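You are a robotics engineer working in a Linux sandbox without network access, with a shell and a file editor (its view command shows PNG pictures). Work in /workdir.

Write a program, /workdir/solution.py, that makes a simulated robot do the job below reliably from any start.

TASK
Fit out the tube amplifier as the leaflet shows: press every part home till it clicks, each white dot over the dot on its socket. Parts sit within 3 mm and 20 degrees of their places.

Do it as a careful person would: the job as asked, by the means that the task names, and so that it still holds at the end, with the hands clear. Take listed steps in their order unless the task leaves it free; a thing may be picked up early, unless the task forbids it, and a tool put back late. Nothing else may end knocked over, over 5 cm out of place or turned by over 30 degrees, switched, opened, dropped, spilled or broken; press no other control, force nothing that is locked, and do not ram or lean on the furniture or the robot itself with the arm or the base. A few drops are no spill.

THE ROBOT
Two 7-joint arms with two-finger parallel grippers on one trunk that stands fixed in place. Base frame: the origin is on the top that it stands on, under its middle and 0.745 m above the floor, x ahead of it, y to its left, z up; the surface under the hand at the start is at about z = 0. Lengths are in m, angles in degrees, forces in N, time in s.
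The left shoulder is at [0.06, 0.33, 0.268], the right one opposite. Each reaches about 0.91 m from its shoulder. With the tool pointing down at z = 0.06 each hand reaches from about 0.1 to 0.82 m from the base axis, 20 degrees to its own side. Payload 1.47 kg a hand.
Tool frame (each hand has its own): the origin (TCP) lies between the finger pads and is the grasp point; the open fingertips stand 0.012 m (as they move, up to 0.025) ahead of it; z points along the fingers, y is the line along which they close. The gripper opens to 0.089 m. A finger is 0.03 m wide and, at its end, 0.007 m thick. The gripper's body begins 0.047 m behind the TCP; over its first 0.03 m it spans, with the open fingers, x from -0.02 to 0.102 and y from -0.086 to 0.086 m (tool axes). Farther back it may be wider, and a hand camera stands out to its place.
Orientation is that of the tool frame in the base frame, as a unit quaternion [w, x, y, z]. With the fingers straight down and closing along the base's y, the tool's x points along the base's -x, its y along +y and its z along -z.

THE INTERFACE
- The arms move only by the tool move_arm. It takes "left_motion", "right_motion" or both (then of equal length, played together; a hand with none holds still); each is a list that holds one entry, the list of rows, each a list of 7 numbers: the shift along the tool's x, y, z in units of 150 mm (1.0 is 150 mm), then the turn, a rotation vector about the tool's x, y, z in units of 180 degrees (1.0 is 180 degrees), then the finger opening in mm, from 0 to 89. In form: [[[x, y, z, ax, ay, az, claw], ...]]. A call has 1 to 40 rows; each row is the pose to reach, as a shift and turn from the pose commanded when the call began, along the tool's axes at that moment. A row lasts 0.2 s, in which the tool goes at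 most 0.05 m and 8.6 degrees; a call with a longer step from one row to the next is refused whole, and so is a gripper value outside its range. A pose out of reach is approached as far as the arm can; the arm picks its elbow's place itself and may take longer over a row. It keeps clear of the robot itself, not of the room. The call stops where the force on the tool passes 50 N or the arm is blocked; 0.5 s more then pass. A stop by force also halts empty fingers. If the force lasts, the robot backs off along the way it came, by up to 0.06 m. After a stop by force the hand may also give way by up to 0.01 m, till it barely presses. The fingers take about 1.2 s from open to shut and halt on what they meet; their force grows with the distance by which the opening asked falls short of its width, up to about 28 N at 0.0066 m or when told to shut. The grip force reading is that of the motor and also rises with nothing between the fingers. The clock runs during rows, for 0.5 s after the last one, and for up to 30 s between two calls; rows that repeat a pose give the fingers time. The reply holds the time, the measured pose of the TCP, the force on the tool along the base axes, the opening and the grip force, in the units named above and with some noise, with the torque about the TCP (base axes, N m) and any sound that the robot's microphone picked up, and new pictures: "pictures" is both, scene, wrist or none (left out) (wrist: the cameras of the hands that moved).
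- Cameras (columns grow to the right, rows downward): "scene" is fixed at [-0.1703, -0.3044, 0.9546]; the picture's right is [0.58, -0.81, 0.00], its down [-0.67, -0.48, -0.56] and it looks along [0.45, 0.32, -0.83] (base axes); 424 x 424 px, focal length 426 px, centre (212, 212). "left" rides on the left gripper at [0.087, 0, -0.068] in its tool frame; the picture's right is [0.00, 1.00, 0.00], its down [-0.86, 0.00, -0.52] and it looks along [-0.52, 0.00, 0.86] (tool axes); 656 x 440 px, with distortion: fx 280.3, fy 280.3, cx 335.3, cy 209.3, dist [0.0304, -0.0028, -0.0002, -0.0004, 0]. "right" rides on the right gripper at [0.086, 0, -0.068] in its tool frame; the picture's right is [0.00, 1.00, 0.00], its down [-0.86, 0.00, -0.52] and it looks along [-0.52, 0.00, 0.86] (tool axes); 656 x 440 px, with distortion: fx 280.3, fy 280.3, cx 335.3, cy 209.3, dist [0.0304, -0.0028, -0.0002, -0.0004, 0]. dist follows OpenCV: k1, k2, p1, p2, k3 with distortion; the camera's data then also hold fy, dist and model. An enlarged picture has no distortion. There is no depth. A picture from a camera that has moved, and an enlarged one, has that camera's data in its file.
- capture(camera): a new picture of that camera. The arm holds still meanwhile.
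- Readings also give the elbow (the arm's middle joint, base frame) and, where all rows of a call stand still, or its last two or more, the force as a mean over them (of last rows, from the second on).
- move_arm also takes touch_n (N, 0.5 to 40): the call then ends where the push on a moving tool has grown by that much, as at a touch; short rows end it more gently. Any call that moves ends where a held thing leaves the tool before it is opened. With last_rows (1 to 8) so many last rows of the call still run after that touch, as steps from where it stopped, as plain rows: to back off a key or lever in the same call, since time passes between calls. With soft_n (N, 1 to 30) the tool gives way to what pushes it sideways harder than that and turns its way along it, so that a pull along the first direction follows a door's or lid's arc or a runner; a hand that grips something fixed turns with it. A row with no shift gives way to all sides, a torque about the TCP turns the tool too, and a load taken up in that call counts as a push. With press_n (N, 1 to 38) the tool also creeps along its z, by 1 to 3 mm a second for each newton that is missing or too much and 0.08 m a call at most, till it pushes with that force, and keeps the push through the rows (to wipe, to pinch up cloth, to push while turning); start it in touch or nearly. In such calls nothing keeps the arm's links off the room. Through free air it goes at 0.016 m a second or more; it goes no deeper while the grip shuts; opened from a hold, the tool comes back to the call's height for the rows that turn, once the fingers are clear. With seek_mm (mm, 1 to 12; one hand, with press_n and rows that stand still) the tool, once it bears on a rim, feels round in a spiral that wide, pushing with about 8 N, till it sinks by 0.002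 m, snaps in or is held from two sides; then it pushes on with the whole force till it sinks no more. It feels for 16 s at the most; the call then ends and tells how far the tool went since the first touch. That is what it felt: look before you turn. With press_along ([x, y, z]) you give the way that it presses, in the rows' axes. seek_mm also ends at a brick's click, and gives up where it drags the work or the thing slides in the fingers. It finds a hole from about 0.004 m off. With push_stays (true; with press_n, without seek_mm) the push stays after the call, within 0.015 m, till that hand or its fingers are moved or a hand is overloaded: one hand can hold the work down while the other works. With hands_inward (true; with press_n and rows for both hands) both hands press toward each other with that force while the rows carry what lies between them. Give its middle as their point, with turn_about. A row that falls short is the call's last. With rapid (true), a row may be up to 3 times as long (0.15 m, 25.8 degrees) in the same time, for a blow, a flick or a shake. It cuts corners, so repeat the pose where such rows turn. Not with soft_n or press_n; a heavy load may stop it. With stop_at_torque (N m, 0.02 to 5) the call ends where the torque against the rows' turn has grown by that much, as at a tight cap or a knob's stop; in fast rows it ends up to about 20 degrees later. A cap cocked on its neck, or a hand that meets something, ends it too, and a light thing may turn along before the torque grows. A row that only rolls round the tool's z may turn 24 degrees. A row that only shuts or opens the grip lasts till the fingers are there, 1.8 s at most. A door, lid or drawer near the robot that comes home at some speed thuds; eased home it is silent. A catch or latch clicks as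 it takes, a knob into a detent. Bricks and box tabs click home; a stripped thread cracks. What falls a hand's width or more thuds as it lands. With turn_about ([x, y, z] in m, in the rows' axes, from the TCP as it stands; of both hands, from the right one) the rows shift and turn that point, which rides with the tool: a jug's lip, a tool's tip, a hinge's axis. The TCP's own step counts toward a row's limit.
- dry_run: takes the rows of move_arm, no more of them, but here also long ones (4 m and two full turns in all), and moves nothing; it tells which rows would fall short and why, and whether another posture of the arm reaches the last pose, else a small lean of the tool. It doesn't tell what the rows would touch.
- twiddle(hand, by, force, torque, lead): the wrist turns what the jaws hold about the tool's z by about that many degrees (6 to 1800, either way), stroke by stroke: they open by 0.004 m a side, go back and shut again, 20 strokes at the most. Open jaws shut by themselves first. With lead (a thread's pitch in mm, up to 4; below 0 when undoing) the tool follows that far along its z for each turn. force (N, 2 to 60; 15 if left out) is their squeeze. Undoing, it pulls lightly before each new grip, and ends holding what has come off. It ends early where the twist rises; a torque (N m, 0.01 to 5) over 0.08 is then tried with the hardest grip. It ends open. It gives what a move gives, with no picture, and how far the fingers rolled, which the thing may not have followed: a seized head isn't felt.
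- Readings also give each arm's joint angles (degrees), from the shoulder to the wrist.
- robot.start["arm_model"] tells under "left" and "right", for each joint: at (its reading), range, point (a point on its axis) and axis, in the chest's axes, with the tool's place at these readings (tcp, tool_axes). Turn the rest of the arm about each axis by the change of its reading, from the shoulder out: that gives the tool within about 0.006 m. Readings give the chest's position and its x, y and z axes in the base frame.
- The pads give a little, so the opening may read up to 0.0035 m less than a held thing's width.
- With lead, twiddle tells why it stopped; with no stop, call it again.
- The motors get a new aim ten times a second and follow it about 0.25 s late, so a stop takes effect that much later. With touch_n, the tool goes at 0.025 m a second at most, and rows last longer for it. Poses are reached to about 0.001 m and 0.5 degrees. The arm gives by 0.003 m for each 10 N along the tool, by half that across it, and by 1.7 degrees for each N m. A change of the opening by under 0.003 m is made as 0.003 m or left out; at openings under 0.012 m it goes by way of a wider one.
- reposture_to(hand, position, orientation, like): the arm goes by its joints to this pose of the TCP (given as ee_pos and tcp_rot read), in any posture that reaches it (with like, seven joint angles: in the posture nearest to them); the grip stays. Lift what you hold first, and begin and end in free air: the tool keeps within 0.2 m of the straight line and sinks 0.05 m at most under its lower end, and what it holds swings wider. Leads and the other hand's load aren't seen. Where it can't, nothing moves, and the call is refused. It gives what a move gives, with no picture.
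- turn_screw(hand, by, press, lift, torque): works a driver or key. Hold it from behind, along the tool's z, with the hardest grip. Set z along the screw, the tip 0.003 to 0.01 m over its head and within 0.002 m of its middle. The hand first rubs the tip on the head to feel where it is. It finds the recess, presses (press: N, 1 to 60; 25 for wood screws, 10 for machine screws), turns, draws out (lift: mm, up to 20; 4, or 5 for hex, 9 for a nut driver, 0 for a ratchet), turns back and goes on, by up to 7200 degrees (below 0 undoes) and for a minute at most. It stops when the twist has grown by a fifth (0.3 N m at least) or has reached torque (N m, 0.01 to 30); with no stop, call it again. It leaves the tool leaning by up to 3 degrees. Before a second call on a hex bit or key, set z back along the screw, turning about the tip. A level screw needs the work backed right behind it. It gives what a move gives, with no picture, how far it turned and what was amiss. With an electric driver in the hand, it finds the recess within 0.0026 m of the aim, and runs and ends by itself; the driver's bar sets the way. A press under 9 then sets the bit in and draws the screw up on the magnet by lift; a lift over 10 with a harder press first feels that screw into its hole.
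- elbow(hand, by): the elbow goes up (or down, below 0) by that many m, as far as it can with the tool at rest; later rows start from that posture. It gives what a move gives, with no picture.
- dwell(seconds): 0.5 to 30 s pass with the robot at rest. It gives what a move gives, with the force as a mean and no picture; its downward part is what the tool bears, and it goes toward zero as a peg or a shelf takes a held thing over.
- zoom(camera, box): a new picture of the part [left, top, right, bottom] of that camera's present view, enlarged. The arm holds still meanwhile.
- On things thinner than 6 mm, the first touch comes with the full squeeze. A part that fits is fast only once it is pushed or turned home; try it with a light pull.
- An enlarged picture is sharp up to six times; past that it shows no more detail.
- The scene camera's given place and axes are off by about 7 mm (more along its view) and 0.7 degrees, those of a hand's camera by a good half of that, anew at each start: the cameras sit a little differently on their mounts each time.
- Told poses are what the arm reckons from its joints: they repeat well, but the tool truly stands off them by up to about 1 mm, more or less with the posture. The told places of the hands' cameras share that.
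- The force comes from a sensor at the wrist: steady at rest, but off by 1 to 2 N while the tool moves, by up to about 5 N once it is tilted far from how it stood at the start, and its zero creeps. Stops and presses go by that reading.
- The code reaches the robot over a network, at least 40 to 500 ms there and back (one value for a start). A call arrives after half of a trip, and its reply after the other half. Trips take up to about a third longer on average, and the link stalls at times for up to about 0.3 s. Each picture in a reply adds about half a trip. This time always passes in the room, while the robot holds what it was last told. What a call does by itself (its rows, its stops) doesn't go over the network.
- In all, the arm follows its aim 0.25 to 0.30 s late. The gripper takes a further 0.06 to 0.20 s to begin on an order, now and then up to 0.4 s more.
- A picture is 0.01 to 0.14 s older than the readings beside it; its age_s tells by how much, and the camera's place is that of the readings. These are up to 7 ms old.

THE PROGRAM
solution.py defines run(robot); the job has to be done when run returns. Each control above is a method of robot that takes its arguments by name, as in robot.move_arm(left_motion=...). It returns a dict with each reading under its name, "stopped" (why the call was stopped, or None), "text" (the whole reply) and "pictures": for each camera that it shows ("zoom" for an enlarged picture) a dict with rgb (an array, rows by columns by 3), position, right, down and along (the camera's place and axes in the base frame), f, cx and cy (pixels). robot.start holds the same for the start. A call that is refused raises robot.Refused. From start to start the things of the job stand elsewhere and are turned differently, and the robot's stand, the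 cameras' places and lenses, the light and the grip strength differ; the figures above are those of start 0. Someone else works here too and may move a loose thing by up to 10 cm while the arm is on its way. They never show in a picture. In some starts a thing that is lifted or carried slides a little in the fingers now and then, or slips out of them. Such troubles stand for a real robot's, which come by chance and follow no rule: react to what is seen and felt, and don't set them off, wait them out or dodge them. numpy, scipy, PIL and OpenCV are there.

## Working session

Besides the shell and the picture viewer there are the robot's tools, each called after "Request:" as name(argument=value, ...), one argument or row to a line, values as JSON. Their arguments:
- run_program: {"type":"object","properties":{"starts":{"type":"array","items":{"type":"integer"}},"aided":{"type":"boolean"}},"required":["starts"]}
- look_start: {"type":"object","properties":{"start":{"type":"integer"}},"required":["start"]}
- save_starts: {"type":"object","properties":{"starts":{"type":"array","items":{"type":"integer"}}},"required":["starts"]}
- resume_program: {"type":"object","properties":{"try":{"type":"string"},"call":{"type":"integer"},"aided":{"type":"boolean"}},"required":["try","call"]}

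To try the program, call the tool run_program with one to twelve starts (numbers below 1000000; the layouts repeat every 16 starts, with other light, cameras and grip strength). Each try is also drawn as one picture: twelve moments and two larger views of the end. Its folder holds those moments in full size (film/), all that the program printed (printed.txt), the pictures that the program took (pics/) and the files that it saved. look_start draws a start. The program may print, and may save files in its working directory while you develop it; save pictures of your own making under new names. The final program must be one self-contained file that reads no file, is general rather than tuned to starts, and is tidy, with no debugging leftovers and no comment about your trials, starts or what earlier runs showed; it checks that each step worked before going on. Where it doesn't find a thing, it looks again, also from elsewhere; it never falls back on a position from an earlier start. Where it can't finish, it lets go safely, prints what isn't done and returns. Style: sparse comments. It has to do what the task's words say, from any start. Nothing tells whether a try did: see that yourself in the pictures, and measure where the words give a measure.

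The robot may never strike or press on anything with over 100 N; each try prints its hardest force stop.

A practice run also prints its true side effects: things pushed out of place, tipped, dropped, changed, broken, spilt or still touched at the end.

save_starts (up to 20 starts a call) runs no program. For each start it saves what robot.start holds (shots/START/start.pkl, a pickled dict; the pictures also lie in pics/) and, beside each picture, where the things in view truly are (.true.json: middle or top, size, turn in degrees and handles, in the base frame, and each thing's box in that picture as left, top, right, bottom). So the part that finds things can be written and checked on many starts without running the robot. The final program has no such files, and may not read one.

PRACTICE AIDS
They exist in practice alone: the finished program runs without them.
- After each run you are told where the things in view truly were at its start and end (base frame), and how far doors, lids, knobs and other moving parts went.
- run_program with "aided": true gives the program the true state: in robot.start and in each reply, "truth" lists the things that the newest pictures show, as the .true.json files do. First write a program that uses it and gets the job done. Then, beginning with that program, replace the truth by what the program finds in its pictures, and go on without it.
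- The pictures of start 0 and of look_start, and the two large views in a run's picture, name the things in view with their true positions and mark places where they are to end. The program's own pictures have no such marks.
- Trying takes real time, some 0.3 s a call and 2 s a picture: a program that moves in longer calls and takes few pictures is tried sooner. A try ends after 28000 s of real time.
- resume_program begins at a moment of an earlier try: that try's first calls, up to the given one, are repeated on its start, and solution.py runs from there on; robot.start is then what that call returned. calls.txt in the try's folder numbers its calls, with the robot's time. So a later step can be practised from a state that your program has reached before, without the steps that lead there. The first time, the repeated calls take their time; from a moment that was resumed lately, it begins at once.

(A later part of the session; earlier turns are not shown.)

```bash
cd /workdir; cat src/e_grips.py; sed -n 1,240p src/g_job.py
```

```text
# ---------------------------------------------------------------- grips

CROWN, WAIST, SHIFT = "crown", "waist", "shift"


@functools.lru_cache(None)
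def skin(millimetres):
    """Points all over the gripper at that opening, closest on the fingertips."""
    points = []
    for piece in gripper(min(millimetres / 1000, OPEN)):
        corners, spacing = piece.reshape(2, 2, 2, 3), 0.005 if piece[:, 2].max() > 0 else 0.011
        counts = [2 + int(np.linalg.norm(np.diff(corners, axis=k), axis=-1).max() / spacing) for k in range(3)]
        grid = np.einsum("ia,jb,kc,abcd->ijkd", *[np.linspace([1, 0], [0, 1], n) for n in counts], corners)
        outer = np.ones(counts, bool)
        outer[1:-1, 1:-1, 1:-1] = False
        points.append(grid[outer])
    return np.vstack(points)


def body(opening, held=None):
    """Points on the gripper and on what it holds, in the tool frame."""
    points = skin(round(1000 * opening))
    return points if held is None else np.vstack([points, held.pose.apply(held.kind.surface)])


def gripper_at(tool, opening):
    return Thing([Hull(piece) for piece in gripper(opening)], tool)


class Clutter:
    """Things to keep clear of, with the table under them."""

    def __init__(self, things, table=0.0):
        self.table = table
        self.shapes = [(thing.pose, shape) for thing in things for shape in thing.shapes]
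        corners = [pose.apply(shape.corners) for pose, shape in self.shapes]
        self.low, self.high = (np.reshape([end(c, 0) for c in corners], (-1, 3)) for end in (np.min, np.max))

    def distances(self, points, enough):
        least = np.minimum(points[:, 2] - self.table, enough)
        low, high = self.low - enough, self.high + enough
        for i in np.nonzero(np.all((low < points.max(0)) & (high > points.min(0)), 1))[0]:
            near = np.nonzero(np.all((points > low[i]) & (points < high[i]), 1))[0]
            pose, shape = self.shapes[i]
            least[near] = np.minimum(least[near], shape.distance(pose.local(points[near])))
        return least

    def clearance(self, points, poses, enough=0.01):
        least = enough
        for pose in poses:
            least = min(least, self.distances(pose.apply(points), enough).min())
            if least < -0.006:
                break
        return least


def tightness(clearance, wanted=0.004):
    return np.inf if clearance < 0.0008 else 4 * max(0.0, 1 - clearance / wanted) ** 2


def cheapest(options, surcharge, limit=np.inf):
    """Of (cost, option) pairs, the one that is cheapest with its surcharge, which is only reckoned where it matters."""
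    best, choice = limit, None
    for rank, (cost, option) in enumerate(sorted(options, key=lambda pair: pair[0])):
        if cost >= best or (choice and rank > 1000):
            break
        total = cost + surcharge(option)
        if total < best:
            best, choice = total, option
    return best, choice


@dataclass
class Grip:
    """A tool pose in the part's frame. CROWN serves to press it home, WAIST to hand it over, SHIFT to lay it elsewhere."""
    cost: float
    use: str
    tool: Pose
    width: float
    opening: float

    def approach(self, part):
        tool = part @ self.tool
        return [tool.advanced(-back) for back in (0.003, 0.01, 0.02, 0.035, 0.06)]


def with_openings(cost, use, tool, width):
    return [Grip(cost + extra, use, tool, width, width + play)
            for play, extra in ((0.016, 0), (0.01, 0.3), (0.006, 1.2)) if width + play <= OPEN]


def crown_grips(kind, yaws):
    for (short, cost), yaw in itertools.product(((0, 0), (0.003, 0.7)), yaws):
        tip = kind.reach + short
        width = 2 * kind.radius_at(np.linspace(tip, tip + 0.036, 19)).max()
        yield from with_openings(cost, CROWN, Pose(Z * (tip + fingertip(width)), pointing_down(yaw)), width)


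def ranked(choices):
    return {choice: 0.2 * rank for rank, choice in enumerate(choices)}


def side_grips(kind, use, waists, pitches, rolls, asides=(0,)):
    """Grips across the part, from its +x side. Pitches lean the hand toward its top, rolls round it; all carry costs.
    Asides set the part off the middle of the pads."""
    heights = np.arange(0.0005, kind.length, 0.001)
    radii = kind.radius_at(heights)
    bites = {0.009: 0, 0.006: 0.05, 0.004: 0.25, 0.0028: 0.7, 0.001: 0.9, -0.001: 1.1}
    for waist, pitch, bite, aside in itertools.product(waists, pitches, bites, asides):
        cos, sin = level(pitch)[:2]
        across, deep = aside + cos * (heights - waist), bite + sin * (heights - waist)
        padded = (np.abs(across) < 0.015) & (deep > 0.002)
        width = 2 * radii[padded].max(initial=0)
        hold = np.sum(np.minimum(deep / 0.005, 1)[padded & (radii > width / 2 - 0.0015)])
        if hold < 3:
            continue
        cost = waists[waist] + pitches[pitch] + bites[bite] + 40 * abs(aside) + 6 / hold + 2 * (width < 1.5 * kind.radius)
        for roll, flip in itertools.product(rolls, (1, -1)):
            edge = sin * level(roll) - cos * Z
            R = frame(-cos * level(roll) - sin * Z, flip * edge)
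            tool = Pose(Z * waist + aside * edge, R).advanced(bite - fingertip(width))
            yield from with_openings(cost + rolls[roll] + 0.6 * (use == WAIST and flip < 0), use, tool, width)


def end_grips(kind):
    """Grips from end to end, for a part with no room at its sides."""
    for roll, aside, bite, flip in itertools.product((0, 15, -15, 30, -30), (0, 0.005, -0.005, 0.01, -0.01),
                                                     (0.008, 0.005), (1, -1)):
        R = frame(-level(roll), flip * level(roll + 90))
        tool = Pose(Z * kind.length / 2 + aside * R[:, 0], R).advanced(bite - fingertip(kind.length))
        yield from with_openings(3 + 0.02 * abs(roll) + 60 * abs(aside) + 0.004 / bite, SHIFT, tool, kind.length)


@functools.lru_cache(None)
def grips_for(kind):
    """All ways to take up a part whose +x side faces up, with the corners of the fingertips and each approach."""
    def leans(cost, *angles):
        return {sign * lean: cost * lean for lean in angles for sign in (1, -1)}

    grips = list(crown_grips(kind, range(0, 360, 15)))
    if not kind.waists:
        pitches = {pitch: 3 + np.clip(30 - pitch, 0, 30) / 10 for pitch in (-45, -25, 0, 12, 22, 30, 40, 60, 75, 90)}
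        rolls = leans(0.001, 0, 12, 25, 45, 68, 90, 112, 135, 158, 180)
        grips += side_grips(kind, SHIFT, {0.008: 0}, pitches, rolls, (0, 0.004, -0.004, 0.009, -0.009))
    else:
        grips += side_grips(kind, WAIST, ranked(kind.waists), leans(0.015, 0, 12, 25), leans(0.02, 0, 7, 15, 25, 38))
        waists = {waist: 3 + 15 * abs(waist - kind.length / 2) for waist in np.linspace(-0.006, kind.length + 0.002, 8)}
        grips += side_grips(kind, SHIFT, waists, leans(0.015, 0, 20, 45), leans(0.02, 0, 10, 22, 31))
        grips += end_grips(kind)
    corners = np.array(list(itertools.product(np.linspace(-0.015, 0.015, 4), (-0.007, -1e-6, 1e-6, 0.007))))
    tips = np.array([g.tool.apply(np.c_[corners + np.sign(corners) * [0, g.opening / 2], [fingertip(g.width)] * 16])
                     for g in grips])
    return grips, tips, np.array([grip.tool.axis for grip in grips])


def strokes(part, way, far):
    """Ways to move a part with the shut fingertips: shoving it from behind, or rolling it from on top.
    Each has its cost, where the tool starts, its step, and how much of that the part follows."""
    points = part.pose.apply(part.kind.surface)
    behind = part.middle + (((points - part.middle) @ way).min() - 0.017) * way
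    sides = [(yaw, aside) for yaw in (90, -90) for aside in (0, 0.006, -0.006, 0.011, -0.011)] + [(0, 0), (180, 0)]
    for (yaw, aside), lean, bite in itertools.product(sides, (0, 15, -15, 28, -28), (0.005, 0.001)):
        R = turn(way, lean) @ pointing_down(heading(way) + yaw)
        start = Pose(behind + aside * R[:, 0], R).advanced(bite - fingertip(0))
        cost = 1 + (yaw % 180 == 0) + 0.02 * abs(lean) + 60 * abs(aside) + 0.001 / bite
        yield cost, start, (far + 0.008) * way, 0.85
    if part.tilt > 60 and abs(way @ part.pose.axis) < 0.3 and far < 0.03:
        for yaw, lean in itertools.product((0, 180), (0, 10, 20)):
            R = turn(cross(Z, way), lean) @ pointing_down(heading(way) + yaw)
            slope = turn(cross(Z, way), lean) @ way
            start = Pose(part.middle + 0.005 * slope, R).advanced(0.004 - part.kind.radius - fingertip(0))
            yield 80 * far + 0.05 * lean, start, 0.009 * (way + slope) - Z * 0.0015, 0.4


def grips_beside(kind, use, giver, width):
    """Grips that stay clear of the hand that holds the part; giver is that hand's pose in the part's frame."""
    other = Clutter([gripper_at(giver, width), gripper_at(giver, width + 0.016)], table=-1)
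    for quarter in range(4):
        yaw = heading(giver.R[:, 1]) + 90 * quarter
        grips = crown_grips(kind, [yaw]) if use == CROWN else side_grips(kind, WAIST, ranked(kind.waists), {0: 0}, {yaw: 0})
        cost, grip = cheapest([(g.cost, g) for g in grips],
                              lambda g: tightness(other.clearance(body(g.opening), g.approach(Pose())), 0.007))
        if grip:
            yield cost + 0.5 * (quarter % 2), grip


def best_grip(part, others, reach, caution, limit):
    """The grip with the best hold that has room, can be handed on and is in reach. Turns the part's x upward."""
    part.pose = part.pose.rolled(heading(part.pose.R[2]))
    grips, tips, ways = grips_for(part.kind)
    clutter, handovers = Clutter(others), {}
    ways = ways @ part.pose.R.T
    steep = np.nonzero(ways[:, 2] < -0.68)[0]
    tips, ways = part.pose.apply(tips[steep]), ways[steep]
    under, beside = (clutter.distances((tips - back * ways[:, None]).reshape(-1, 3), 0.005).reshape(-1, 16).min(1)
                     for back in (0, 0.003))
    options = [(grips[i].cost + tightness(room) / 2 + 0.7 * (1 + way[2]) + 0.2 * (gap < 0.002), grips[i])
               for i, gap, room, way in zip(steep, under, beside, ways) if gap > 0.0002]

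    def surcharge(grip):
        cost = reach(grip)
        if cost < np.inf:
            room = clutter.clearance(body(grip.opening), grip.approach(part.pose), 0.004 * caution)
            cost += tightness(room, 0.004 * caution) * caution / 2
        if cost < np.inf and grip.use == WAIST:
            key = tuple(np.round([grip.tool.p[2], *grip.tool.R[2]], 3))
            if key not in handovers:
                handovers[key] = min([c for c, _ in grips_beside(part.kind, CROWN, grip.tool, grip.width)] + [np.inf])
            cost += handovers[key]
        return cost

    return cheapest(options, surcharge, limit)


# ---------------------------------------------------------------- the job

class Job:
    def __init__(self, robot):
        self.robot, self.ear = robot, Ear()
        self.hands = [Hand(robot, name, self.ear) for name in ("left", "right")]
        self.bench = Bench(self.hands)
        self.random = np.random.default_rng(0)
        self.misses, self.bumps, self.snags, self.sweeps = [], [], 0, 0
        self.stale, self.wary = True, False

    def other(self, hand):
        return self.hands[hand.side > 0]

    def holder(self):
        return next((hand for hand in self.hands if hand.held), None)

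    def obstacles(self, hand, without=None):
        other = self.other(hand)
        carried = [Thing(other.held.shapes, other.tool @ other.held.pose)] if other.held else []
        return [t for t in self.bench.things() if t is not without] + [gripper_at(other.tool, other.width)] + carried

    # ---- getting about

    def travel(self, hand, goal, opening=None):
        """Up, across and down to the goal, by the lowest way that is clear."""
        chain, clutter = hand.chain, Clutter(self.obstacles(hand))
        points, final = body(max(hand.width, opening or 0), hand.held), chain.solve(goal)
        hand.balked.append(goal)
        detours = None, (0.32, 0, 0.5), (0.42, 0, 0.5), (0.3, 0.4, 1), (0.3, 0.4, 0)
        for detour, height in itertools.product(detours, (0.18, 0.23, 0.29)):
            up, over = (pose.shifted(Z * max(0, height - pose.apply(points)[:, 2].min())) for pose in (hand.aim, goal))
            postures = [chain.follow(q, [pose]) for q, pose in ((hand.q, up), (final, over))]
            if chain.strain(postures[1]) == np.inf or postures[0] is None:
                continue
            stops = [over]
            if detour:
                x, homeward, share = detour
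                halfway = postures[0] + share * (postures[1] - postures[0])
                y = (1 - homeward) * (up.p + over.p)[1] / 2 + homeward * hand.base[1]
                stops.insert(0, Pose(np.array([x, y, max(up.p[2], over.p[2])]), chain.forward(halfway)[0].R))
                postures.insert(1, chain.converge(halfway, stops[0]))
                if chain.strain(postures[1]) == np.inf:
                    continue
            way = [chain.forward(q)[0] for a, b in zip(postures, postures[1:]) for q in np.linspace(a, b, 20)]
            room = clutter.clearance(points, [up, over], 0.03)
            if (clutter.clearance(points, way, 0.03) < room - 0.3 * abs(room) - 0.001
                    or clutter.clearance(body(opening or hand.width, hand.held), between(over, goal, 0.015)) < 0):
                continue
            if up.gap(hand.aim)[0] > 0.003:
                hand.go(up)
            if all(hand.swing_to(stop, posture) for stop, posture in zip(stops, postures[1:])):
                if opening not in (None, hand.asked):
                    hand.jaws(opening)
                if over.gap(goal)[0] > 0:
                    hand.go(goal)
                hand.balked.pop()
                return
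        raise Blocked(f"the {hand.name} hand has no clear way to its goal")

    def park(self, hand, work=None):
        """Put the hand aside. Its shoulder bulges to one side, which is turned away from work close to it."""
        way, out = 40, 0.37
        if work is not None and np.linalg.norm((work - hand.base)[:2]) < 0.24:
            toward = heading(work - hand.base) * hand.side
            way, out = min(toward + 38, 40) if toward > -50 else toward + 182, 0.43
        spot = hand.base + out * level(way * hand.side) + Z * 0.34
        if np.linalg.norm(hand.tool.p - spot) > 0.02:
            if np.linalg.norm((self.other(hand).tool.p - hand.base)[:2]) < 0.26 and hand.tool.p[2] > 0.3:
                self.park(self.other(hand))
            yaws = way * hand.side + np.arange(-135, 136, 45)
            self.travel(hand, min((Pose(spot, pointing_down(yaw)) for yaw in yaws), key=hand.effort))

    def back_off(self):
        for hand in self.hands:
            if hand.tool.p[2] < 0.17:
                hand.feel(hand.aim.advanced(-0.03), 15, 0.005)

    # ---- looking

    def sweep(self):
        """Pictures of the whole table, from other places each time."""
        views, height = [], (0.35, 0.31, 0.39)[self.sweeps % 3]
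        scatter = 0.035 if self.sweeps else 0.0
        self.sweeps += 1
        for hand in sorted(self.hands, key=lambda hand: hand.tool.p[1] * hand.side):
            self.park(self.other(hand))
            for x, y, side in ((0.30, 0.64, 60), (0.50, 0.58, 20), (0.50, 0.36, 0), (0.44, 0.14, 0), (0.36, -0.04, -45),
                               (0.25, 0.0, -90), (0.25, 0.18, -80), (0.28, 0.38, -30), (0.22, 0.54, 60)):
                eye = np.array([x, y * hand.side, height]) + self.random.uniform(-scatter, scatter, 3) * [1, 1, 0]
                with contextlib.suppress(Blocked):
                    self.travel(hand, hand.camera_at(eye, eye - Z, side * hand.side), None if hand.held else OPEN)
                    views.append(hand.capture())
        return views

    def survey(self):
        """Find everything on the table, and true up the cameras on it. Looks a second time if a part is missing."""
        bench, views = self.bench, []
        for _ in range(2):
            views += self.sweep()
            bench.fixtures = find_fixtures(views)
            self.true_up(bench.fixtures, views, (16, 10, 6, 4))
            bench.loose = bench.parts_in(views, bench.loose)
            self.true_up(bench.fixtures + bench.loose, views, (5, 3, 3))
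            for part in bench.loose:
                bench.rest(part)
            present = [part.kind for part in bench.loose + [hand.held for hand in self.hands if hand.held]]
            wanted = [seat.kind for seat in bench.seats if not seat.filled]
            if all(present.count(kind) >= wanted.count(kind) for kind in KINDS):
                break
        self.stale, self.wary = False, False

    def true_up(self, things, views, reaches):
        trims = fit(things, views, reaches, slack=(0.006, 0.012))
        for hand in self.hands:
            hand.trim = hand.trim @ trims.get(hand.name, Pose())

    def look(self, hand, part, earlier):
        """A picture of the part from a free side that adds to the earlier ones. It shows an end if those are much alike."""
        clutter, target, axis, options = Clutter(self.obstacles(hand, part)), part.middle, part.pose.axis, []
        for way, side, aside in itertools.product(range(0, 360, 30), (0, 45, -45, 90, -90), (0.09, 0.14, 0.18)):
            eye = target * [1, 1, 0] + aside * level(way) + Z * max(0.255, target[2] + 0.21)
            endwise = max(0, 0.5 - abs(axis @ unit(eye - target)))
            cost = abs(side) / 150 + 7 * (aside - 0.09) + endwise * (1 if part.kind.pins else 4 + 2 * len(earlier))
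            for view in earlier:
                apart = abs(wrap(way - heading(view.pose.p - target)))
                around = angle(*(cross(axis, place - target) for place in (eye, view.pose.p)))
                cost += (max(0, 130 - apart) / 80 + max(0, 30 - min(around, 180 - around)) / 15) / len(earlier) ** 2
                cost += np.inf if apart < 60 / len(earlier) else 0
            options.append((cost, (eye, hand.camera_at(eye, target, way + side))))

        def surcharge(option):
            eye, pose = option
            sights = np.linspace([target, *part.ends], eye, 30)[2:15]
            hidden = np.mean(clutter.distances(sights.reshape(-1, 3), 0.005).reshape(-1, 3).min(0) < 0.002)
            cost = 2 * hidden + tightness(clutter.clearance(body(OPEN), [pose], 0.04) - 0.015, 0.025)
            return cost + hand.effort(pose, pose.shifted(Z * 0.04)) if cost < np.inf else cost

        choice = cheapest(options, surcharge)[1]
        if not choice:
            raise Setback(f"the {hand.name} hand cannot look at the {part.kind.name}")
        self.travel(hand, choice[1], OPEN)
        return hand.capture()

    def recheck(self, fixtures, views):
        """Follow small shifts of the fixtures. A big one calls for a survey, unless there has just been one."""
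        for thing in fixtures:
            seen = replace(thing)
            fit([seen], views, (9, 5, 3, 3))
            if seen.support > 0.5:
                thing.pose = seen.pose
            elif seen.support < 0.35 and seen.seen > 150 and self.wary:
                raise Moved("the chassis or a board is not where it was")

    # ---- taking up and laying down

    def seat_stretch(self, hand, seat):
        return hand.stretch(self.bench.home(seat).apply(Z * seat.kind.reach))

    def serving(self, hand, kind):
        return min([self.seat_stretch(hand, seat) for seat in self.bench.vacant(kind)], default=0)

    def choose_grip(self, hand, part, limit=20):
        """The best grip for that hand and its cost, given which hand would then press the part home."""
        serving = {CROWN: self.serving(hand, part.kind), WAIST: self.serving(self.other(hand), part.kind)}
        serving[SHIFT], efforts = min(serving.values()), {}

        def reach(grip):
            tool = part.pose @ grip.tool
            key = tuple(np.round(np.r_[tool.p / 0.02, 7 * tool.R.ravel()]))
            if key not in efforts:
                efforts[key] = hand.effort(tool.advanced(-0.06), tool, tool.shifted(Z * 0.2))
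            return efforts[key] + serving[grip.use] + 3 * tool.kinship([miss for _, miss in self.misses], 0.008, 12)

        caution = 1 + min(2, sum(np.linalg.norm(bump - part.middle) < 0.04 for bump in self.bumps))
        return best_grip(part, [thing for thing in self.bench.things() if thing is not part], reach, caution, limit)

    def fetch(self, kind, among):
        """Take up the handiest part of that kind, with the hand that suits both the part and its seat."""
        bench, best, choice, self.snags = self.bench, 25, None, 0
        pairs = [(hand, part) for hand in self.hands for part in among if part.kind is kind]
        for hand, part in sorted(pairs, key=lambda pair: pair[0].stretch(pair[1].middle)):
            cost = sum((1 + (who is hand) / 2) * (np.linalg.norm(tool.p - part.middle) < 0.07) for who, tool in self.misses)
            cost -= 3 * bench.on_chassis(part)
            cost += min(self.choose_grip(hand, part, best - cost)[0], 14 + hand.stretch(part.middle))
            if cost < best:
                best, choice = cost, (hand, part)
        if not choice:
            raise Moved(f"no loose {kind.name} is in sight")
        hand, part = choice
        self.misses.append((hand, Pose(part.middle)))
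        self.park(self.other(hand), part.middle)
        views = [self.look(hand, part, [])]
        while len(views) < 2 or (len(views) < 4 and sense(part, views) < 0.35):
            views.append(self.look(hand, part, views))
            self.recheck(bench.fixtures[:3], views)
            bench.update(views, part.middle)
            there = {p: np.linalg.norm(p.middle - part.middle) for p in bench.loose if p.kind is kind}
            if min(there.values(), default=1) > 0.04:
                raise Setback(f"the {kind.name} is not where it was")
            part = min(there, key=there.get)
        self.take(hand, part, views)
        self.misses = [miss for miss in self.misses if np.linalg.norm(miss[1].p - part.middle) > 0.07]

    def take(self, hand, part, views):
        cost, grip = self.choose_grip(hand, part)
        if cost > 9 and self.coax(hand, part, cost):
            return
        if not grip:
            for other in sorted(self.bench.loose, key=lambda other: other.distance(part.middle)):
                if other.kind.label > part.kind.label and other.distance(part.middle) < 0.08:
                    return self.fetch(other.kind, [other])
            raise Setback(f"there is no room to grip the {part.kind.name}")
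        self.misses.append((hand, part.pose @ grip.tool))
        self.travel(hand, (part.pose @ grip.tool).advanced(-0.055), grip.opening)
        last, seen = hand.capture(), replace(part)
        fit([seen], [last], (8, 4))
        if seen.support < 0.5 or np.linalg.norm(last.project(seen.middle) - last.project(part.middle)) > 7:
            raise Setback(f"the {part.kind.name} has moved")
        seen = replace(part)
        fit([seen], views + [last], (4, 3))
        part.pose = seen.pose if part.tilt > 45 else part.pose.shifted(seen.middle - part.middle)
        self.bench.rest(part)
        goal = part.pose @ grip.tool
        if not hand.feel(goal.advanced(-0.008), 5, 0.005) and hand.feel(goal, 4):
            hand.move(hand.aim.advanced(-0.001))
        if hand.tool.gap(goal)[0] > 0.0045:
            self.bumps.append(part.middle)
            raise Setback(f"the fingers met something beside the {part.kind.name}")
        self.shut(hand, grip, part)
        self.bench.loose.remove(part)
        hand.feel(hand.aim.shifted(Z * 0.022), 15, 0.005)

    def coax(self, hand, part, limit):
        """Move a part that is hemmed in to where a grip costs less than limit; tells whether it found a way to try."""
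        bench, lie, options = self.bench, part.pose, []
        clutter, points = Clutter(self.obstacles(hand, part)), lie.apply(part.kind.surface)
        upper = points[points[:, 2] > points[:, 2].min() + 0.003]
```

```bash
cd /workdir; sed -n 241,670p src/g_job.py
```

```text
        room = min(0, clutter.distances(upper, 0.01).min()) - 0.002
        for line, quarter in itertools.product((lie.axis, bench.chassis.pose.R[:, 0]), range(4)):
            way = level(heading(line) + 90 * quarter)
            for far in (0.008, 0.016, 0.028, 0.045, 0.065, 0.09, 0.12, 0.15):
                if (clutter.clearance(upper, between(Pose(), Pose(far * way), 0.01)) < room
                        or bench.gap_under(replace(part, pose=lie.shifted(far * way))) > 0.004):
                    break
                options += [(cost + 20 * far, (tuple(far * way), *stroke)) for cost, *stroke in strokes(part, way, far)]

        @functools.cache
        def afterwards(shift):
            part.pose = lie.shifted(shift)
            return min(self.choose_grip(taker, part, limit)[0] for taker in self.hands)

        def surcharge(option):
            shift, start, step, _ = option
            cost, path = afterwards(shift), between(start.shifted(step), start, 0.015) + [start.shifted(step)]
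            if cost < limit:
                cost += tightness(clutter.clearance(body(0), path + [path[-1].advanced(-0.03), start.advanced(-0.03)]))
            return cost + hand.effort(start.advanced(-0.06), start, path[-1]) if cost < limit else cost

        choice, part.pose = cheapest(options, surcharge, limit)[1], lie
        if choice:
            _, start, step, following = choice
            self.travel(hand, start.advanced(-0.045), 0)
            if not hand.feel(start.advanced(-0.012), 4, 0.005):
                hand.feel(start, 3, 0.0015)
            hand.feel(hand.aim.shifted(step), 10, 0.004)
            part.pose = lie.shifted(following * (hand.tool.p - start.p) * [1, 1, 0])
            hand.move(hand.aim.advanced(-0.045), stride=0.015)
        return bool(choice)

    def shut(self, hand, grip, part):
        """Shut the fingers on a part; they centre it between them."""
        hand.jaws(0)
        if abs(hand.width + 0.0005 - grip.width) > 0.0045:
            hand.jaws(grip.opening)
            raise Setback(f"the fingers did not close on the {part.kind.name} as they should")
        held = hand.tool.inverse() @ part.pose
        if abs(held.axis[1]) < 0.5:
            held = Pose(held.p * [1, 0, 1], rodrigues(swing(held.axis, held.axis * [1, 0, 1])) @ held.R)
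        hand.held, hand.grip = replace(part, pose=held), replace(grip, width=hand.width)
        hand.sure, self.wary = not part.kind.waists, True

    def set_down(self, hand):
        """Put what the hand holds on a free spot: level if it is long, else as upright as the fingers allow."""
        held, points, floor = hand.held, body(hand.width, hand.held), self.bench.floors()
        wanted = 90 if held.kind.waists and angle(held.pose.axis, -Z) > 40 else 0
        lean = min((turn(Y, a) for a in range(-40, 41)),
                   key=lambda R: abs(angle(DOWN @ R @ held.pose.axis, Z) - wanted) + 0.1 * angle(R[2], Z))
        square = np.array(list(itertools.product(np.linspace(-1, 1, 9), np.linspace(-1, 1, 7), [0])))
        self.park(self.other(hand))
        clutter, options = Clutter(self.obstacles(hand)), []
        ahead = {taker: self.serving(self.other(taker) if wanted else taker, held.kind) for taker in self.hands}
        spots = [np.array([x, y, 0]) for x in np.arange(0.2, 0.54, 0.02) for y in np.arange(-0.56, 0.62, 0.02)]
        sooner = np.reshape([part.middle for part in self.bench.loose if part.kind.label < held.kind.label], (-1, 3))
        spots = [(np.linalg.norm(spot - hand.aim.p) + 2 * abs(spot[0] - 0.33)
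                  + 2 * np.sum(np.linalg.norm(sooner - spot, axis=1) < 0.15)
                  + min(ahead[taker] + 12 * max(0, abs(np.linalg.norm(spot - taker.base) - 0.38) - 0.13) for taker in ahead),
                  spot) for spot in spots if floor(spot[None]) is not None]
        for yaw, margin in itertools.product(range(0, 360, 30), (0.02, 0.006)):
            R = pointing_down(yaw) @ lean
            offset = np.r_[(R @ held.middle)[:2], (points @ R[2]).min()]
            half = [held.kind.length / 2 if wanted else held.kind.radius + margin, held.kind.radius + margin, 0]
            patch = (square * half) @ turn(Z, heading(R @ held.pose.axis)).T
            cost = hand.aim.gap(Pose(hand.aim.p, R))[1] / 600 + 0.012 / margin
            options += [(cost + more, (spot, R, offset, patch)) for more, spot in spots]

        def goal_for(spot, R, offset, patch):
            height = floor(spot + patch)
            return None if height is None else Pose(spot + Z * height - offset, R)

        def surcharge(option):
            goal = goal_for(*option)
            if not goal or clutter.clearance(body(hand.width + 0.016), [goal.shifted(Z * 0.008)]) < 0.005:
                return np.inf
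            return hand.effort(goal, goal.shifted(Z * 0.2))

        choice = cheapest(options, surcharge)[1]
        if not choice:
            raise Setback(f"there is no free spot for the {held.kind.name}")
        goal = goal_for(*choice)
        self.travel(hand, goal.shifted(Z * 0.025))
        if not hand.feel(goal.shifted(Z * 0.008), 4, 0.005):
            hand.feel(goal.shifted(-Z * 0.003), 2.5, 0.0015)
        self.bench.loose.append(Thing(held.shapes, hand.tool @ held.pose))
        hand.let_go(0.016, Z * 0.05)

    def put_aside(self, hand):
        """A part would not stand on its pins, so it is first passed to a grip from the side."""
        if hand.held.kind.pins and hand.grip.use == CROWN and self.snags < 9:
            self.pass_over(hand)
        else:
            self.set_down(hand)

    # ---- between the hands

    def meeting_places(self, hand):
        """Part poses in the air, top toward the other hand and +x toward this one, with their costs."""
        for x, y, turned, tilt in itertools.product((0.32, 0.38), (0.06, 0.0), (0, 20, -20), (45, 35, 55)):
            toward = level(90 * hand.side + turned)
            cos, sin = level(tilt)[:2]
            yield (abs(turned) / 80 + abs(tilt - 45) / 50 + 2 * (x - 0.32) + 2 * (0.06 - y),
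                   Pose(np.array([x, y * hand.side, 0.235]), frame(cos * Z - sin * toward, toward)))

    def pass_over(self, giver):
        """The other hand takes the part: by the crown if it is held by the waist, else by the waist."""
        taker, held, options = self.other(giver), giver.held, []
        giving, clutter = held.pose.inverse(), Clutter(self.bench.things())
        use, lower = (CROWN, giver) if giver.grip.use == WAIST else (WAIST, taker)
        for cost, grip in grips_beside(held.kind, use, giving, giver.width):
            if use == CROWN and held.keyed:
                cost += min(5, self.best_seat(taker, replace(held, pose=grip.tool.inverse()), grip.width)[0])
            bearing = heading(-(giving if use == CROWN else grip.tool).axis)
            options += [(cost + more, (grip, place, place.rolled(-bearing))) for more, place in self.meeting_places(lower)]

        def surcharge(option):
            grip, _, pose = option
            poses = pose @ giving, (pose @ grip.tool).advanced(-0.07), pose @ grip.tool
            return (tightness(clutter.clearance(body(0.05), poses, 0.03) - 0.015, 0.015)
                    + giver.effort(poses[0]) + taker.effort(*poses[1:]))

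        choice = cheapest(options, surcharge)[1]
        if not choice:
            return self.set_down(giver)
        grip, place, pose = choice
        goal = pose @ grip.tool
        self.park(taker)
        self.travel(giver, pose @ giving)
        self.travel(taker, goal.advanced(-0.07), grip.opening)
        self.confirm(giver, [hand.capture().within(giver.tool) for hand in self.hands])
        try:
            if not taker.move(goal.advanced(-0.04)) or taker.feel(goal, 6, 0.005):
                raise Setback(f"the {taker.name} hand touched the {held.kind.name} too soon")
            self.shut(taker, grip, replace(held, pose=pose))
        except Setback:
            taker.move(goal.advanced(-0.07))
            raise
        giver.let_go(0.02, 0.07 * (place.R[:, 0] if use == CROWN else place.axis))
        if use == CROWN:
            self.inspect(taker, place)

    def confirm(self, hand, views):
        """Check that a part still sits in the fingers as it was taken."""
        seen = refind(hand.held, views)
        if seen.support > 0.35 and np.linalg.norm(seen.ends - hand.held.ends, axis=1).max() > 0.005:
            hand.held = seen
            raise Setback(f"the {seen.kind.name} sits askew in the fingers")

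    def inspect(self, hand, place=None):
        """Roll the part before the other camera, to learn just how it sits in the fingers and where its dot is."""
        viewer, held = self.other(hand), hand.held
        watching = Pose(np.array([0.085, 0, 0.022]), frame(-X, -Z))
        if place is None:
            plain = Pose(Z * (held.kind.reach + 0.02), DOWN)
            options = [(cost + self.random.uniform(0, self.snags), (place, place.rolled(roll) @ plain))
                       for cost, place in self.meeting_places(viewer) for roll in range(0, 360, 90)]
            choice = cheapest(options, lambda option: hand.effort(option[1]) + viewer.effort(option[0] @ watching))[1]
            if not choice:
                raise Setback(f"the {held.kind.name} cannot be shown to the other hand")
            place = choice[0]
            self.park(viewer)
            self.travel(hand, choice[1])
        self.travel(viewer, place @ watching, OPEN)
        wrist, views = np.degrees(hand.q[6]), []
        rolls = np.linspace(-145, 145, 6) if held.kind.dot else np.clip(wrist, -70, 70) + np.array([-80, 0, 80])
        for roll in rolls[::1 if wrist < 0 else -1] + self.random.uniform(-15, 15):
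            hand.roll_to(roll)
            views.append(viewer.capture().within(hand.tool))
        self.measure(hand, views)

    def measure(self, hand, views):
        held = refind(hand.held, views)
        if held.support < 0.3:
            raise Setback(f"the {held.kind.name} does not show clearly in the fingers")
        hand.held = held
        if held.kind.dot:
            bearing, clarity = find_dot(held, views)
            if clarity < 15:
                raise Setback(f"the dot of the {held.kind.name} does not show")
            held.pose, held.keyed = held.pose.rolled(bearing), True
        hand.sure = True

    # ---- pressing home

    def best_seat(self, hand, held, width):
        """The cost, seat and turn at which the hand can best press home a part that it holds like that."""
        bench, clutter = self.bench, Clutter(self.bench.things())
        if angle(held.pose.axis, -Z) > 12:
            return np.inf, None

        def surcharge(option):
            goal = bench.home(option[0]).rolled(option[1]) @ held.pose.inverse()
            way = [goal.shifted(Z * up) for up in (0.001, 0.012, 0.026, 0.044, 0.07)]
            cost = tightness(clutter.clearance(body(width + 0.008), way), 0.006)
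            return cost + hand.effort(goal, way[-1], goal.shifted(-Z * 0.015)) if cost < np.inf else cost

        yaws = {yaw: abs(yaw) / 8 for yaw in (0, 4, -4, 8, -8)} if held.kind.dot else dict.fromkeys(range(0, 360, 10), 0)
        seats = {seat: seat.tries + 2 - self.seat_stretch(self.other(hand), seat) / 4 for seat in bench.vacant(held.kind)
                 if all(part.distance(bench.home(seat).apply(Z * 0.02)) > held.kind.radius for part in bench.loose)}
        return cheapest([(seats[seat] + yaws[yaw], (seat, yaw)) for seat in seats for yaw in yaws], surcharge)

    def insert(self, hand):
        kind, bench, ear = hand.held.kind, self.bench, self.ear
        choice = self.best_seat(hand, hand.held, hand.width)[1]
        if not choice:
            if self.wary and any(map(bench.on_chassis, bench.loose)):
                raise Moved("something seems to lie on the chassis")
            self.snags += 2 if self.serving(hand, kind) < 6 else 6
            return self.pass_over(hand) if kind.waists else self.set_down(hand)
        (seat, yaw), clicks = choice, ear.clicks
        from_home = Pose().rolled(yaw) @ hand.held.pose.inverse()
        self.park(self.other(hand), bench.home(seat).p)
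        self.take_aim(hand, bench.home(seat) @ from_home)
        goal = bench.home(seat) @ from_home
        self.travel(hand, goal.shifted(Z * (kind.hover - kind.home)))
        seat.tries, hand.sure = seat.tries + 1, False
        self.push(hand, seat, goal)
        clicked = ear.clicks > clicks
        if not clicked and kind is not SHIELD and not self.caught(hand):
            raise Setback(f"the {kind.name} is not in its socket")
        seat.hand, seat.grip = hand, replace(hand.grip, tool=bench.home(seat).inverse() @ hand.tool)
        seat.filled, seat.pressed, seat.clicked = True, clicked, clicked
        hand.let_go(0.008, Z * (kind.length - kind.reach + 0.025))

    def take_aim(self, hand, goal):
        """Find the chassis anew from over the goal, with the camera on opposite sides so that its error cancels."""
        high, views = goal.shifted(Z * (0.18 - goal.apply(body(hand.width, hand.held))[:, 2].min())), []
        about = cheapest([(9 - abs(roll) / 20, high.rolled(roll)) for roll in (180, 150, -150, 120, -120)], hand.effort)[1]
        if about:
            with contextlib.suppress(Blocked):
                self.travel(hand, about)
                views.append(hand.capture())
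        self.travel(hand, high)
        views.append(hand.capture())
        self.recheck([self.bench.chassis], views)

    def push(self, hand, seat, goal):
        """Feel about for the mouth of the socket, and press the part in."""
        kind, ear, clicks, free = seat.kind, self.ear, self.ear.clicks, hand.force
        lattice = [kind.play * 3 ** 0.5 * (i * level(0) + j * level(60)) for i in range(-3, 4) for j in range(-3, 4)]
        offsets = sorted((goal.R @ way * [1, 1, 0] for way in lattice if np.linalg.norm(way) < 0.003), key=np.linalg.norm)
        rim = kind.rim - kind.home
        clear, deep, first = rim + (0.008 if kind.waists else 0.003), rim / 2, True
        if hand.feel(goal.shifted(Z * clear), 5, 0.004):
            hand.move(hand.aim.shifted(Z * 0.006))
            raise Setback(f"the {kind.name} meets something over its socket")
        while offsets:
            offset = offsets.pop(0)
            aim = goal.shifted(offset)
            hand.move(aim.shifted(Z * clear))
            aside = (hand.force - free) * [1, 1, 0]
            if np.linalg.norm(aside) > 1.2:
                offsets = [other for other in offsets if (other - offset) @ unit(aside) > 0.0003]
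                continue
            entered = self.sink(hand, seat, aim, deep)
            over = hand.tool.p[2] - goal.p[2]
            if first and not entered and over < rim - 0.001:
                hand.ease()
                entered = self.caught(hand) and self.sink(hand, seat, aim, rim)
            if ear.pops and ear.clicks == clicks:
                back = aim if entered else goal
                hand.move(back.shifted(Z * over))
                hand.move(hand.aim)
                if ear.pops:
                    hand.feel(back.shifted(Z * (kind.hover - kind.home)), 8, 0.004)
                    raise Setback(f"a part has come loose at the {kind.name}")
            if entered:
                return hand.ease()
            clear, deep, first = max(rim + 0.003 if first else clear, over + 0.002), max(deep, over - 0.0035), False
            hand.move(aim.shifted(Z * clear))
        raise Setback(f"the {kind.name} does not go into its socket")

    def sink(self, hand, seat, goal, deep):
        """Bear down on the socket, firmly once the part gives way or is less than deep over its goal; tells which."""
        kind, clicks, entered, touched = seat.kind, self.ear.clicks, False, None
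        for push in hand.bear(goal.shifted(-Z * 0.005)):
            off, clicked = hand.tool.p - goal.p, self.ear.clicks > clicks
            if push > 2.5 and touched is None:
                touched, deep = off[2], max(deep, off[2] - (0.003 if kind.probe < 5 else 0.0015))
            entered |= clicked or off[2] < deep
            if not clicked and np.linalg.norm(off[:2]) > 0.004:
                hand.ease()
                hand.feel(hand.aim.shifted(Z * (kind.hover - kind.home)), 8, 0.004)
                raise Setback(f"the {kind.name} slides off its socket")
            if push > (3 if clicked else kind.firm if entered else kind.probe + seat.tries - 1):
                break
        return entered

    @staticmethod
    def caught(hand):
        """Whether the socket holds the part from both sides."""
        here = hand.aim
        for way in (1, -1):
            met = hand.feel(here.shifted(way * 0.006 * here.R[:, 1]), 3, 0.001)
            hand.move(here)
            if not met:
                return False
        return True

    def thumb(self, seat):
        """Press on the top of a part that stands in its socket, with the shut fingertips, till something is heard."""
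        hand, kind, ear, home = seat.hand, seat.kind, self.ear, self.bench.home(seat)
        top = Pose(home.apply(Z * (kind.length + fingertip(0))), frame(-Z, home.R @ seat.grip.tool.R[:, 0]))
        self.park(self.other(hand), home.p)
        self.travel(hand, top.shifted(Z * 0.022), 0)
        hand.feel(top.shifted(Z * 0.007), 4, 0.004)
        before = ear.clicks, len(ear.pops)
        for push in hand.bear(top.shifted(-Z * 0.005)):
            over, heard = hand.tool.p[2] - top.p[2], before != (ear.clicks, len(ear.pops))
            if push > (3 if heard else 2 * kind.probe if over > 0.7 * (kind.rim - kind.home) else 45):
                break
        hand.ease()
        hand.move(top.shifted(Z * 0.022), stride=0.015)
        if over < -0.005 and not heard:
            seat.filled = False
            raise Moved(f"the {kind.name} no longer stands in its socket")

    def pull_out(self, seat):
        """Take hold again of a part in its socket and pull; tells whether it came out, and is now in the hand."""
        hand, kind, home = seat.hand, seat.kind, self.bench.home(seat)
        tool, clear = home @ seat.grip.tool, Z * (kind.length - kind.reach + 0.025)
        self.park(self.other(hand), home.p)
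        self.travel(hand, tool.shifted(clear), seat.grip.width + 0.008)
        hand.feel(tool, 5, 0.004)
        self.shut(hand, seat.grip, Thing([kind], home))
        seat.filled = any(pull > 18 for pull in hand.bear(tool.shifted(Z * (kind.rim - kind.home + 0.003))))
        hand.ease()
        if seat.filled:
            hand.let_go(0.008, clear)
        else:
            hand.sure = False
            hand.feel(hand.aim.shifted(Z * (kind.hover - kind.rim)), 8, 0.004)
        return not seat.filled

    def press(self, seat):
        """Press home a part that has not clicked yet. One that still does not is taken out, to be put in afresh."""
        ear, clicks = self.ear, self.ear.clicks
        self.thumb(seat)
        seat.clicked, pops = ear.clicks > clicks, len(ear.pops)
        if not seat.clicked and seat.tries < 5 and self.pull_out(seat):
            del ear.pops[pops:]
            raise Setback(f"the {seat.kind.name} did not click")
        seat.pressed = True

    def mend(self):
        """Press again on the parts around the place where one popped loose, till it clicks."""
        bench, pops, count = self.bench, self.ear.pops, len(self.ear.pops)
        uppermost = {seat.at: seat for seat in bench.seats if seat.filled}.values()
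        for seat in sorted(uppermost, key=lambda seat: np.linalg.norm((bench.home(seat).p - pops[-1])[:2]))[:3]:
            if not seat.pressed and self.pull_out(seat):
                return
            self.thumb(seat)
            if len(pops) < count:
                return
        pops.pop()

    # ---- the whole

    def step(self, kind):
        hand = self.holder()
        if self.stale:
            self.survey()
        elif not hand:
            # Putting on a shield can loosen the tube in it, so no shield is pressed home before all are on.
            if self.ear.pops:
                self.mend()
            elif self.bench.unpressed() and not (kind is SHIELD and self.bench.vacant(kind)):
                self.press(self.bench.unpressed()[0])
            else:
                self.fetch(kind, self.bench.loose)
        elif hand.grip.use == SHIFT or hand.held.kind is not kind or self.snags > 5 or self.ear.pops:
            self.put_aside(hand)
        elif hand.grip.use == WAIST:
            self.pass_over(hand)
        elif hand.sure:
            self.insert(hand)
        elif kind.waists:
            self.inspect(hand)
        else:
            self.set_down(hand)

    def persist(self, step, finished):
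        """Repeat a step till the work is finished, backing off after each setback; tells whether it was."""
        patience, troubled = 45, False
        while not finished() and patience > 0:
            patience -= 6 if self.stale else 1
            try:
                if troubled:
                    self.back_off()
                troubled = False
                step()
            except (Setback, self.robot.Refused) as setback:
                print(f"Setback: {setback}")
                self.snags += 1
                self.stale |= isinstance(setback, Moved)
                troubled = True
        return finished()

    def fit_all(self, kind):
        def work_left():
            return 2 * len(self.bench.vacant(kind)) + len(self.bench.unpressed()) + len(self.ear.pops)

        while left := work_left():
            for hand in self.hands:
                hand.balked.clear()
            if not self.persist(lambda: self.step(kind), lambda: work_left() < left):
                return

    def clear_hands(self):
        self.stale, self.snags = False, 0
        self.persist(lambda: self.put_aside(self.holder()), lambda: not self.holder())
        for hand in sorted(self.hands, key=lambda hand: hand.tool.p[2]):
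            with contextlib.suppress(Setback):
                self.park(hand)


def run(robot):
    job = Job(robot)
    for kind in KINDS:
        job.fit_all(kind)
    job.clear_hands()
    undone = [seat.kind.name for seat in job.bench.seats if not (seat.filled and seat.clicked)]
    print("Not pressed home: " + ", ".join(undone) if undone else "Every part is pressed home.")
```

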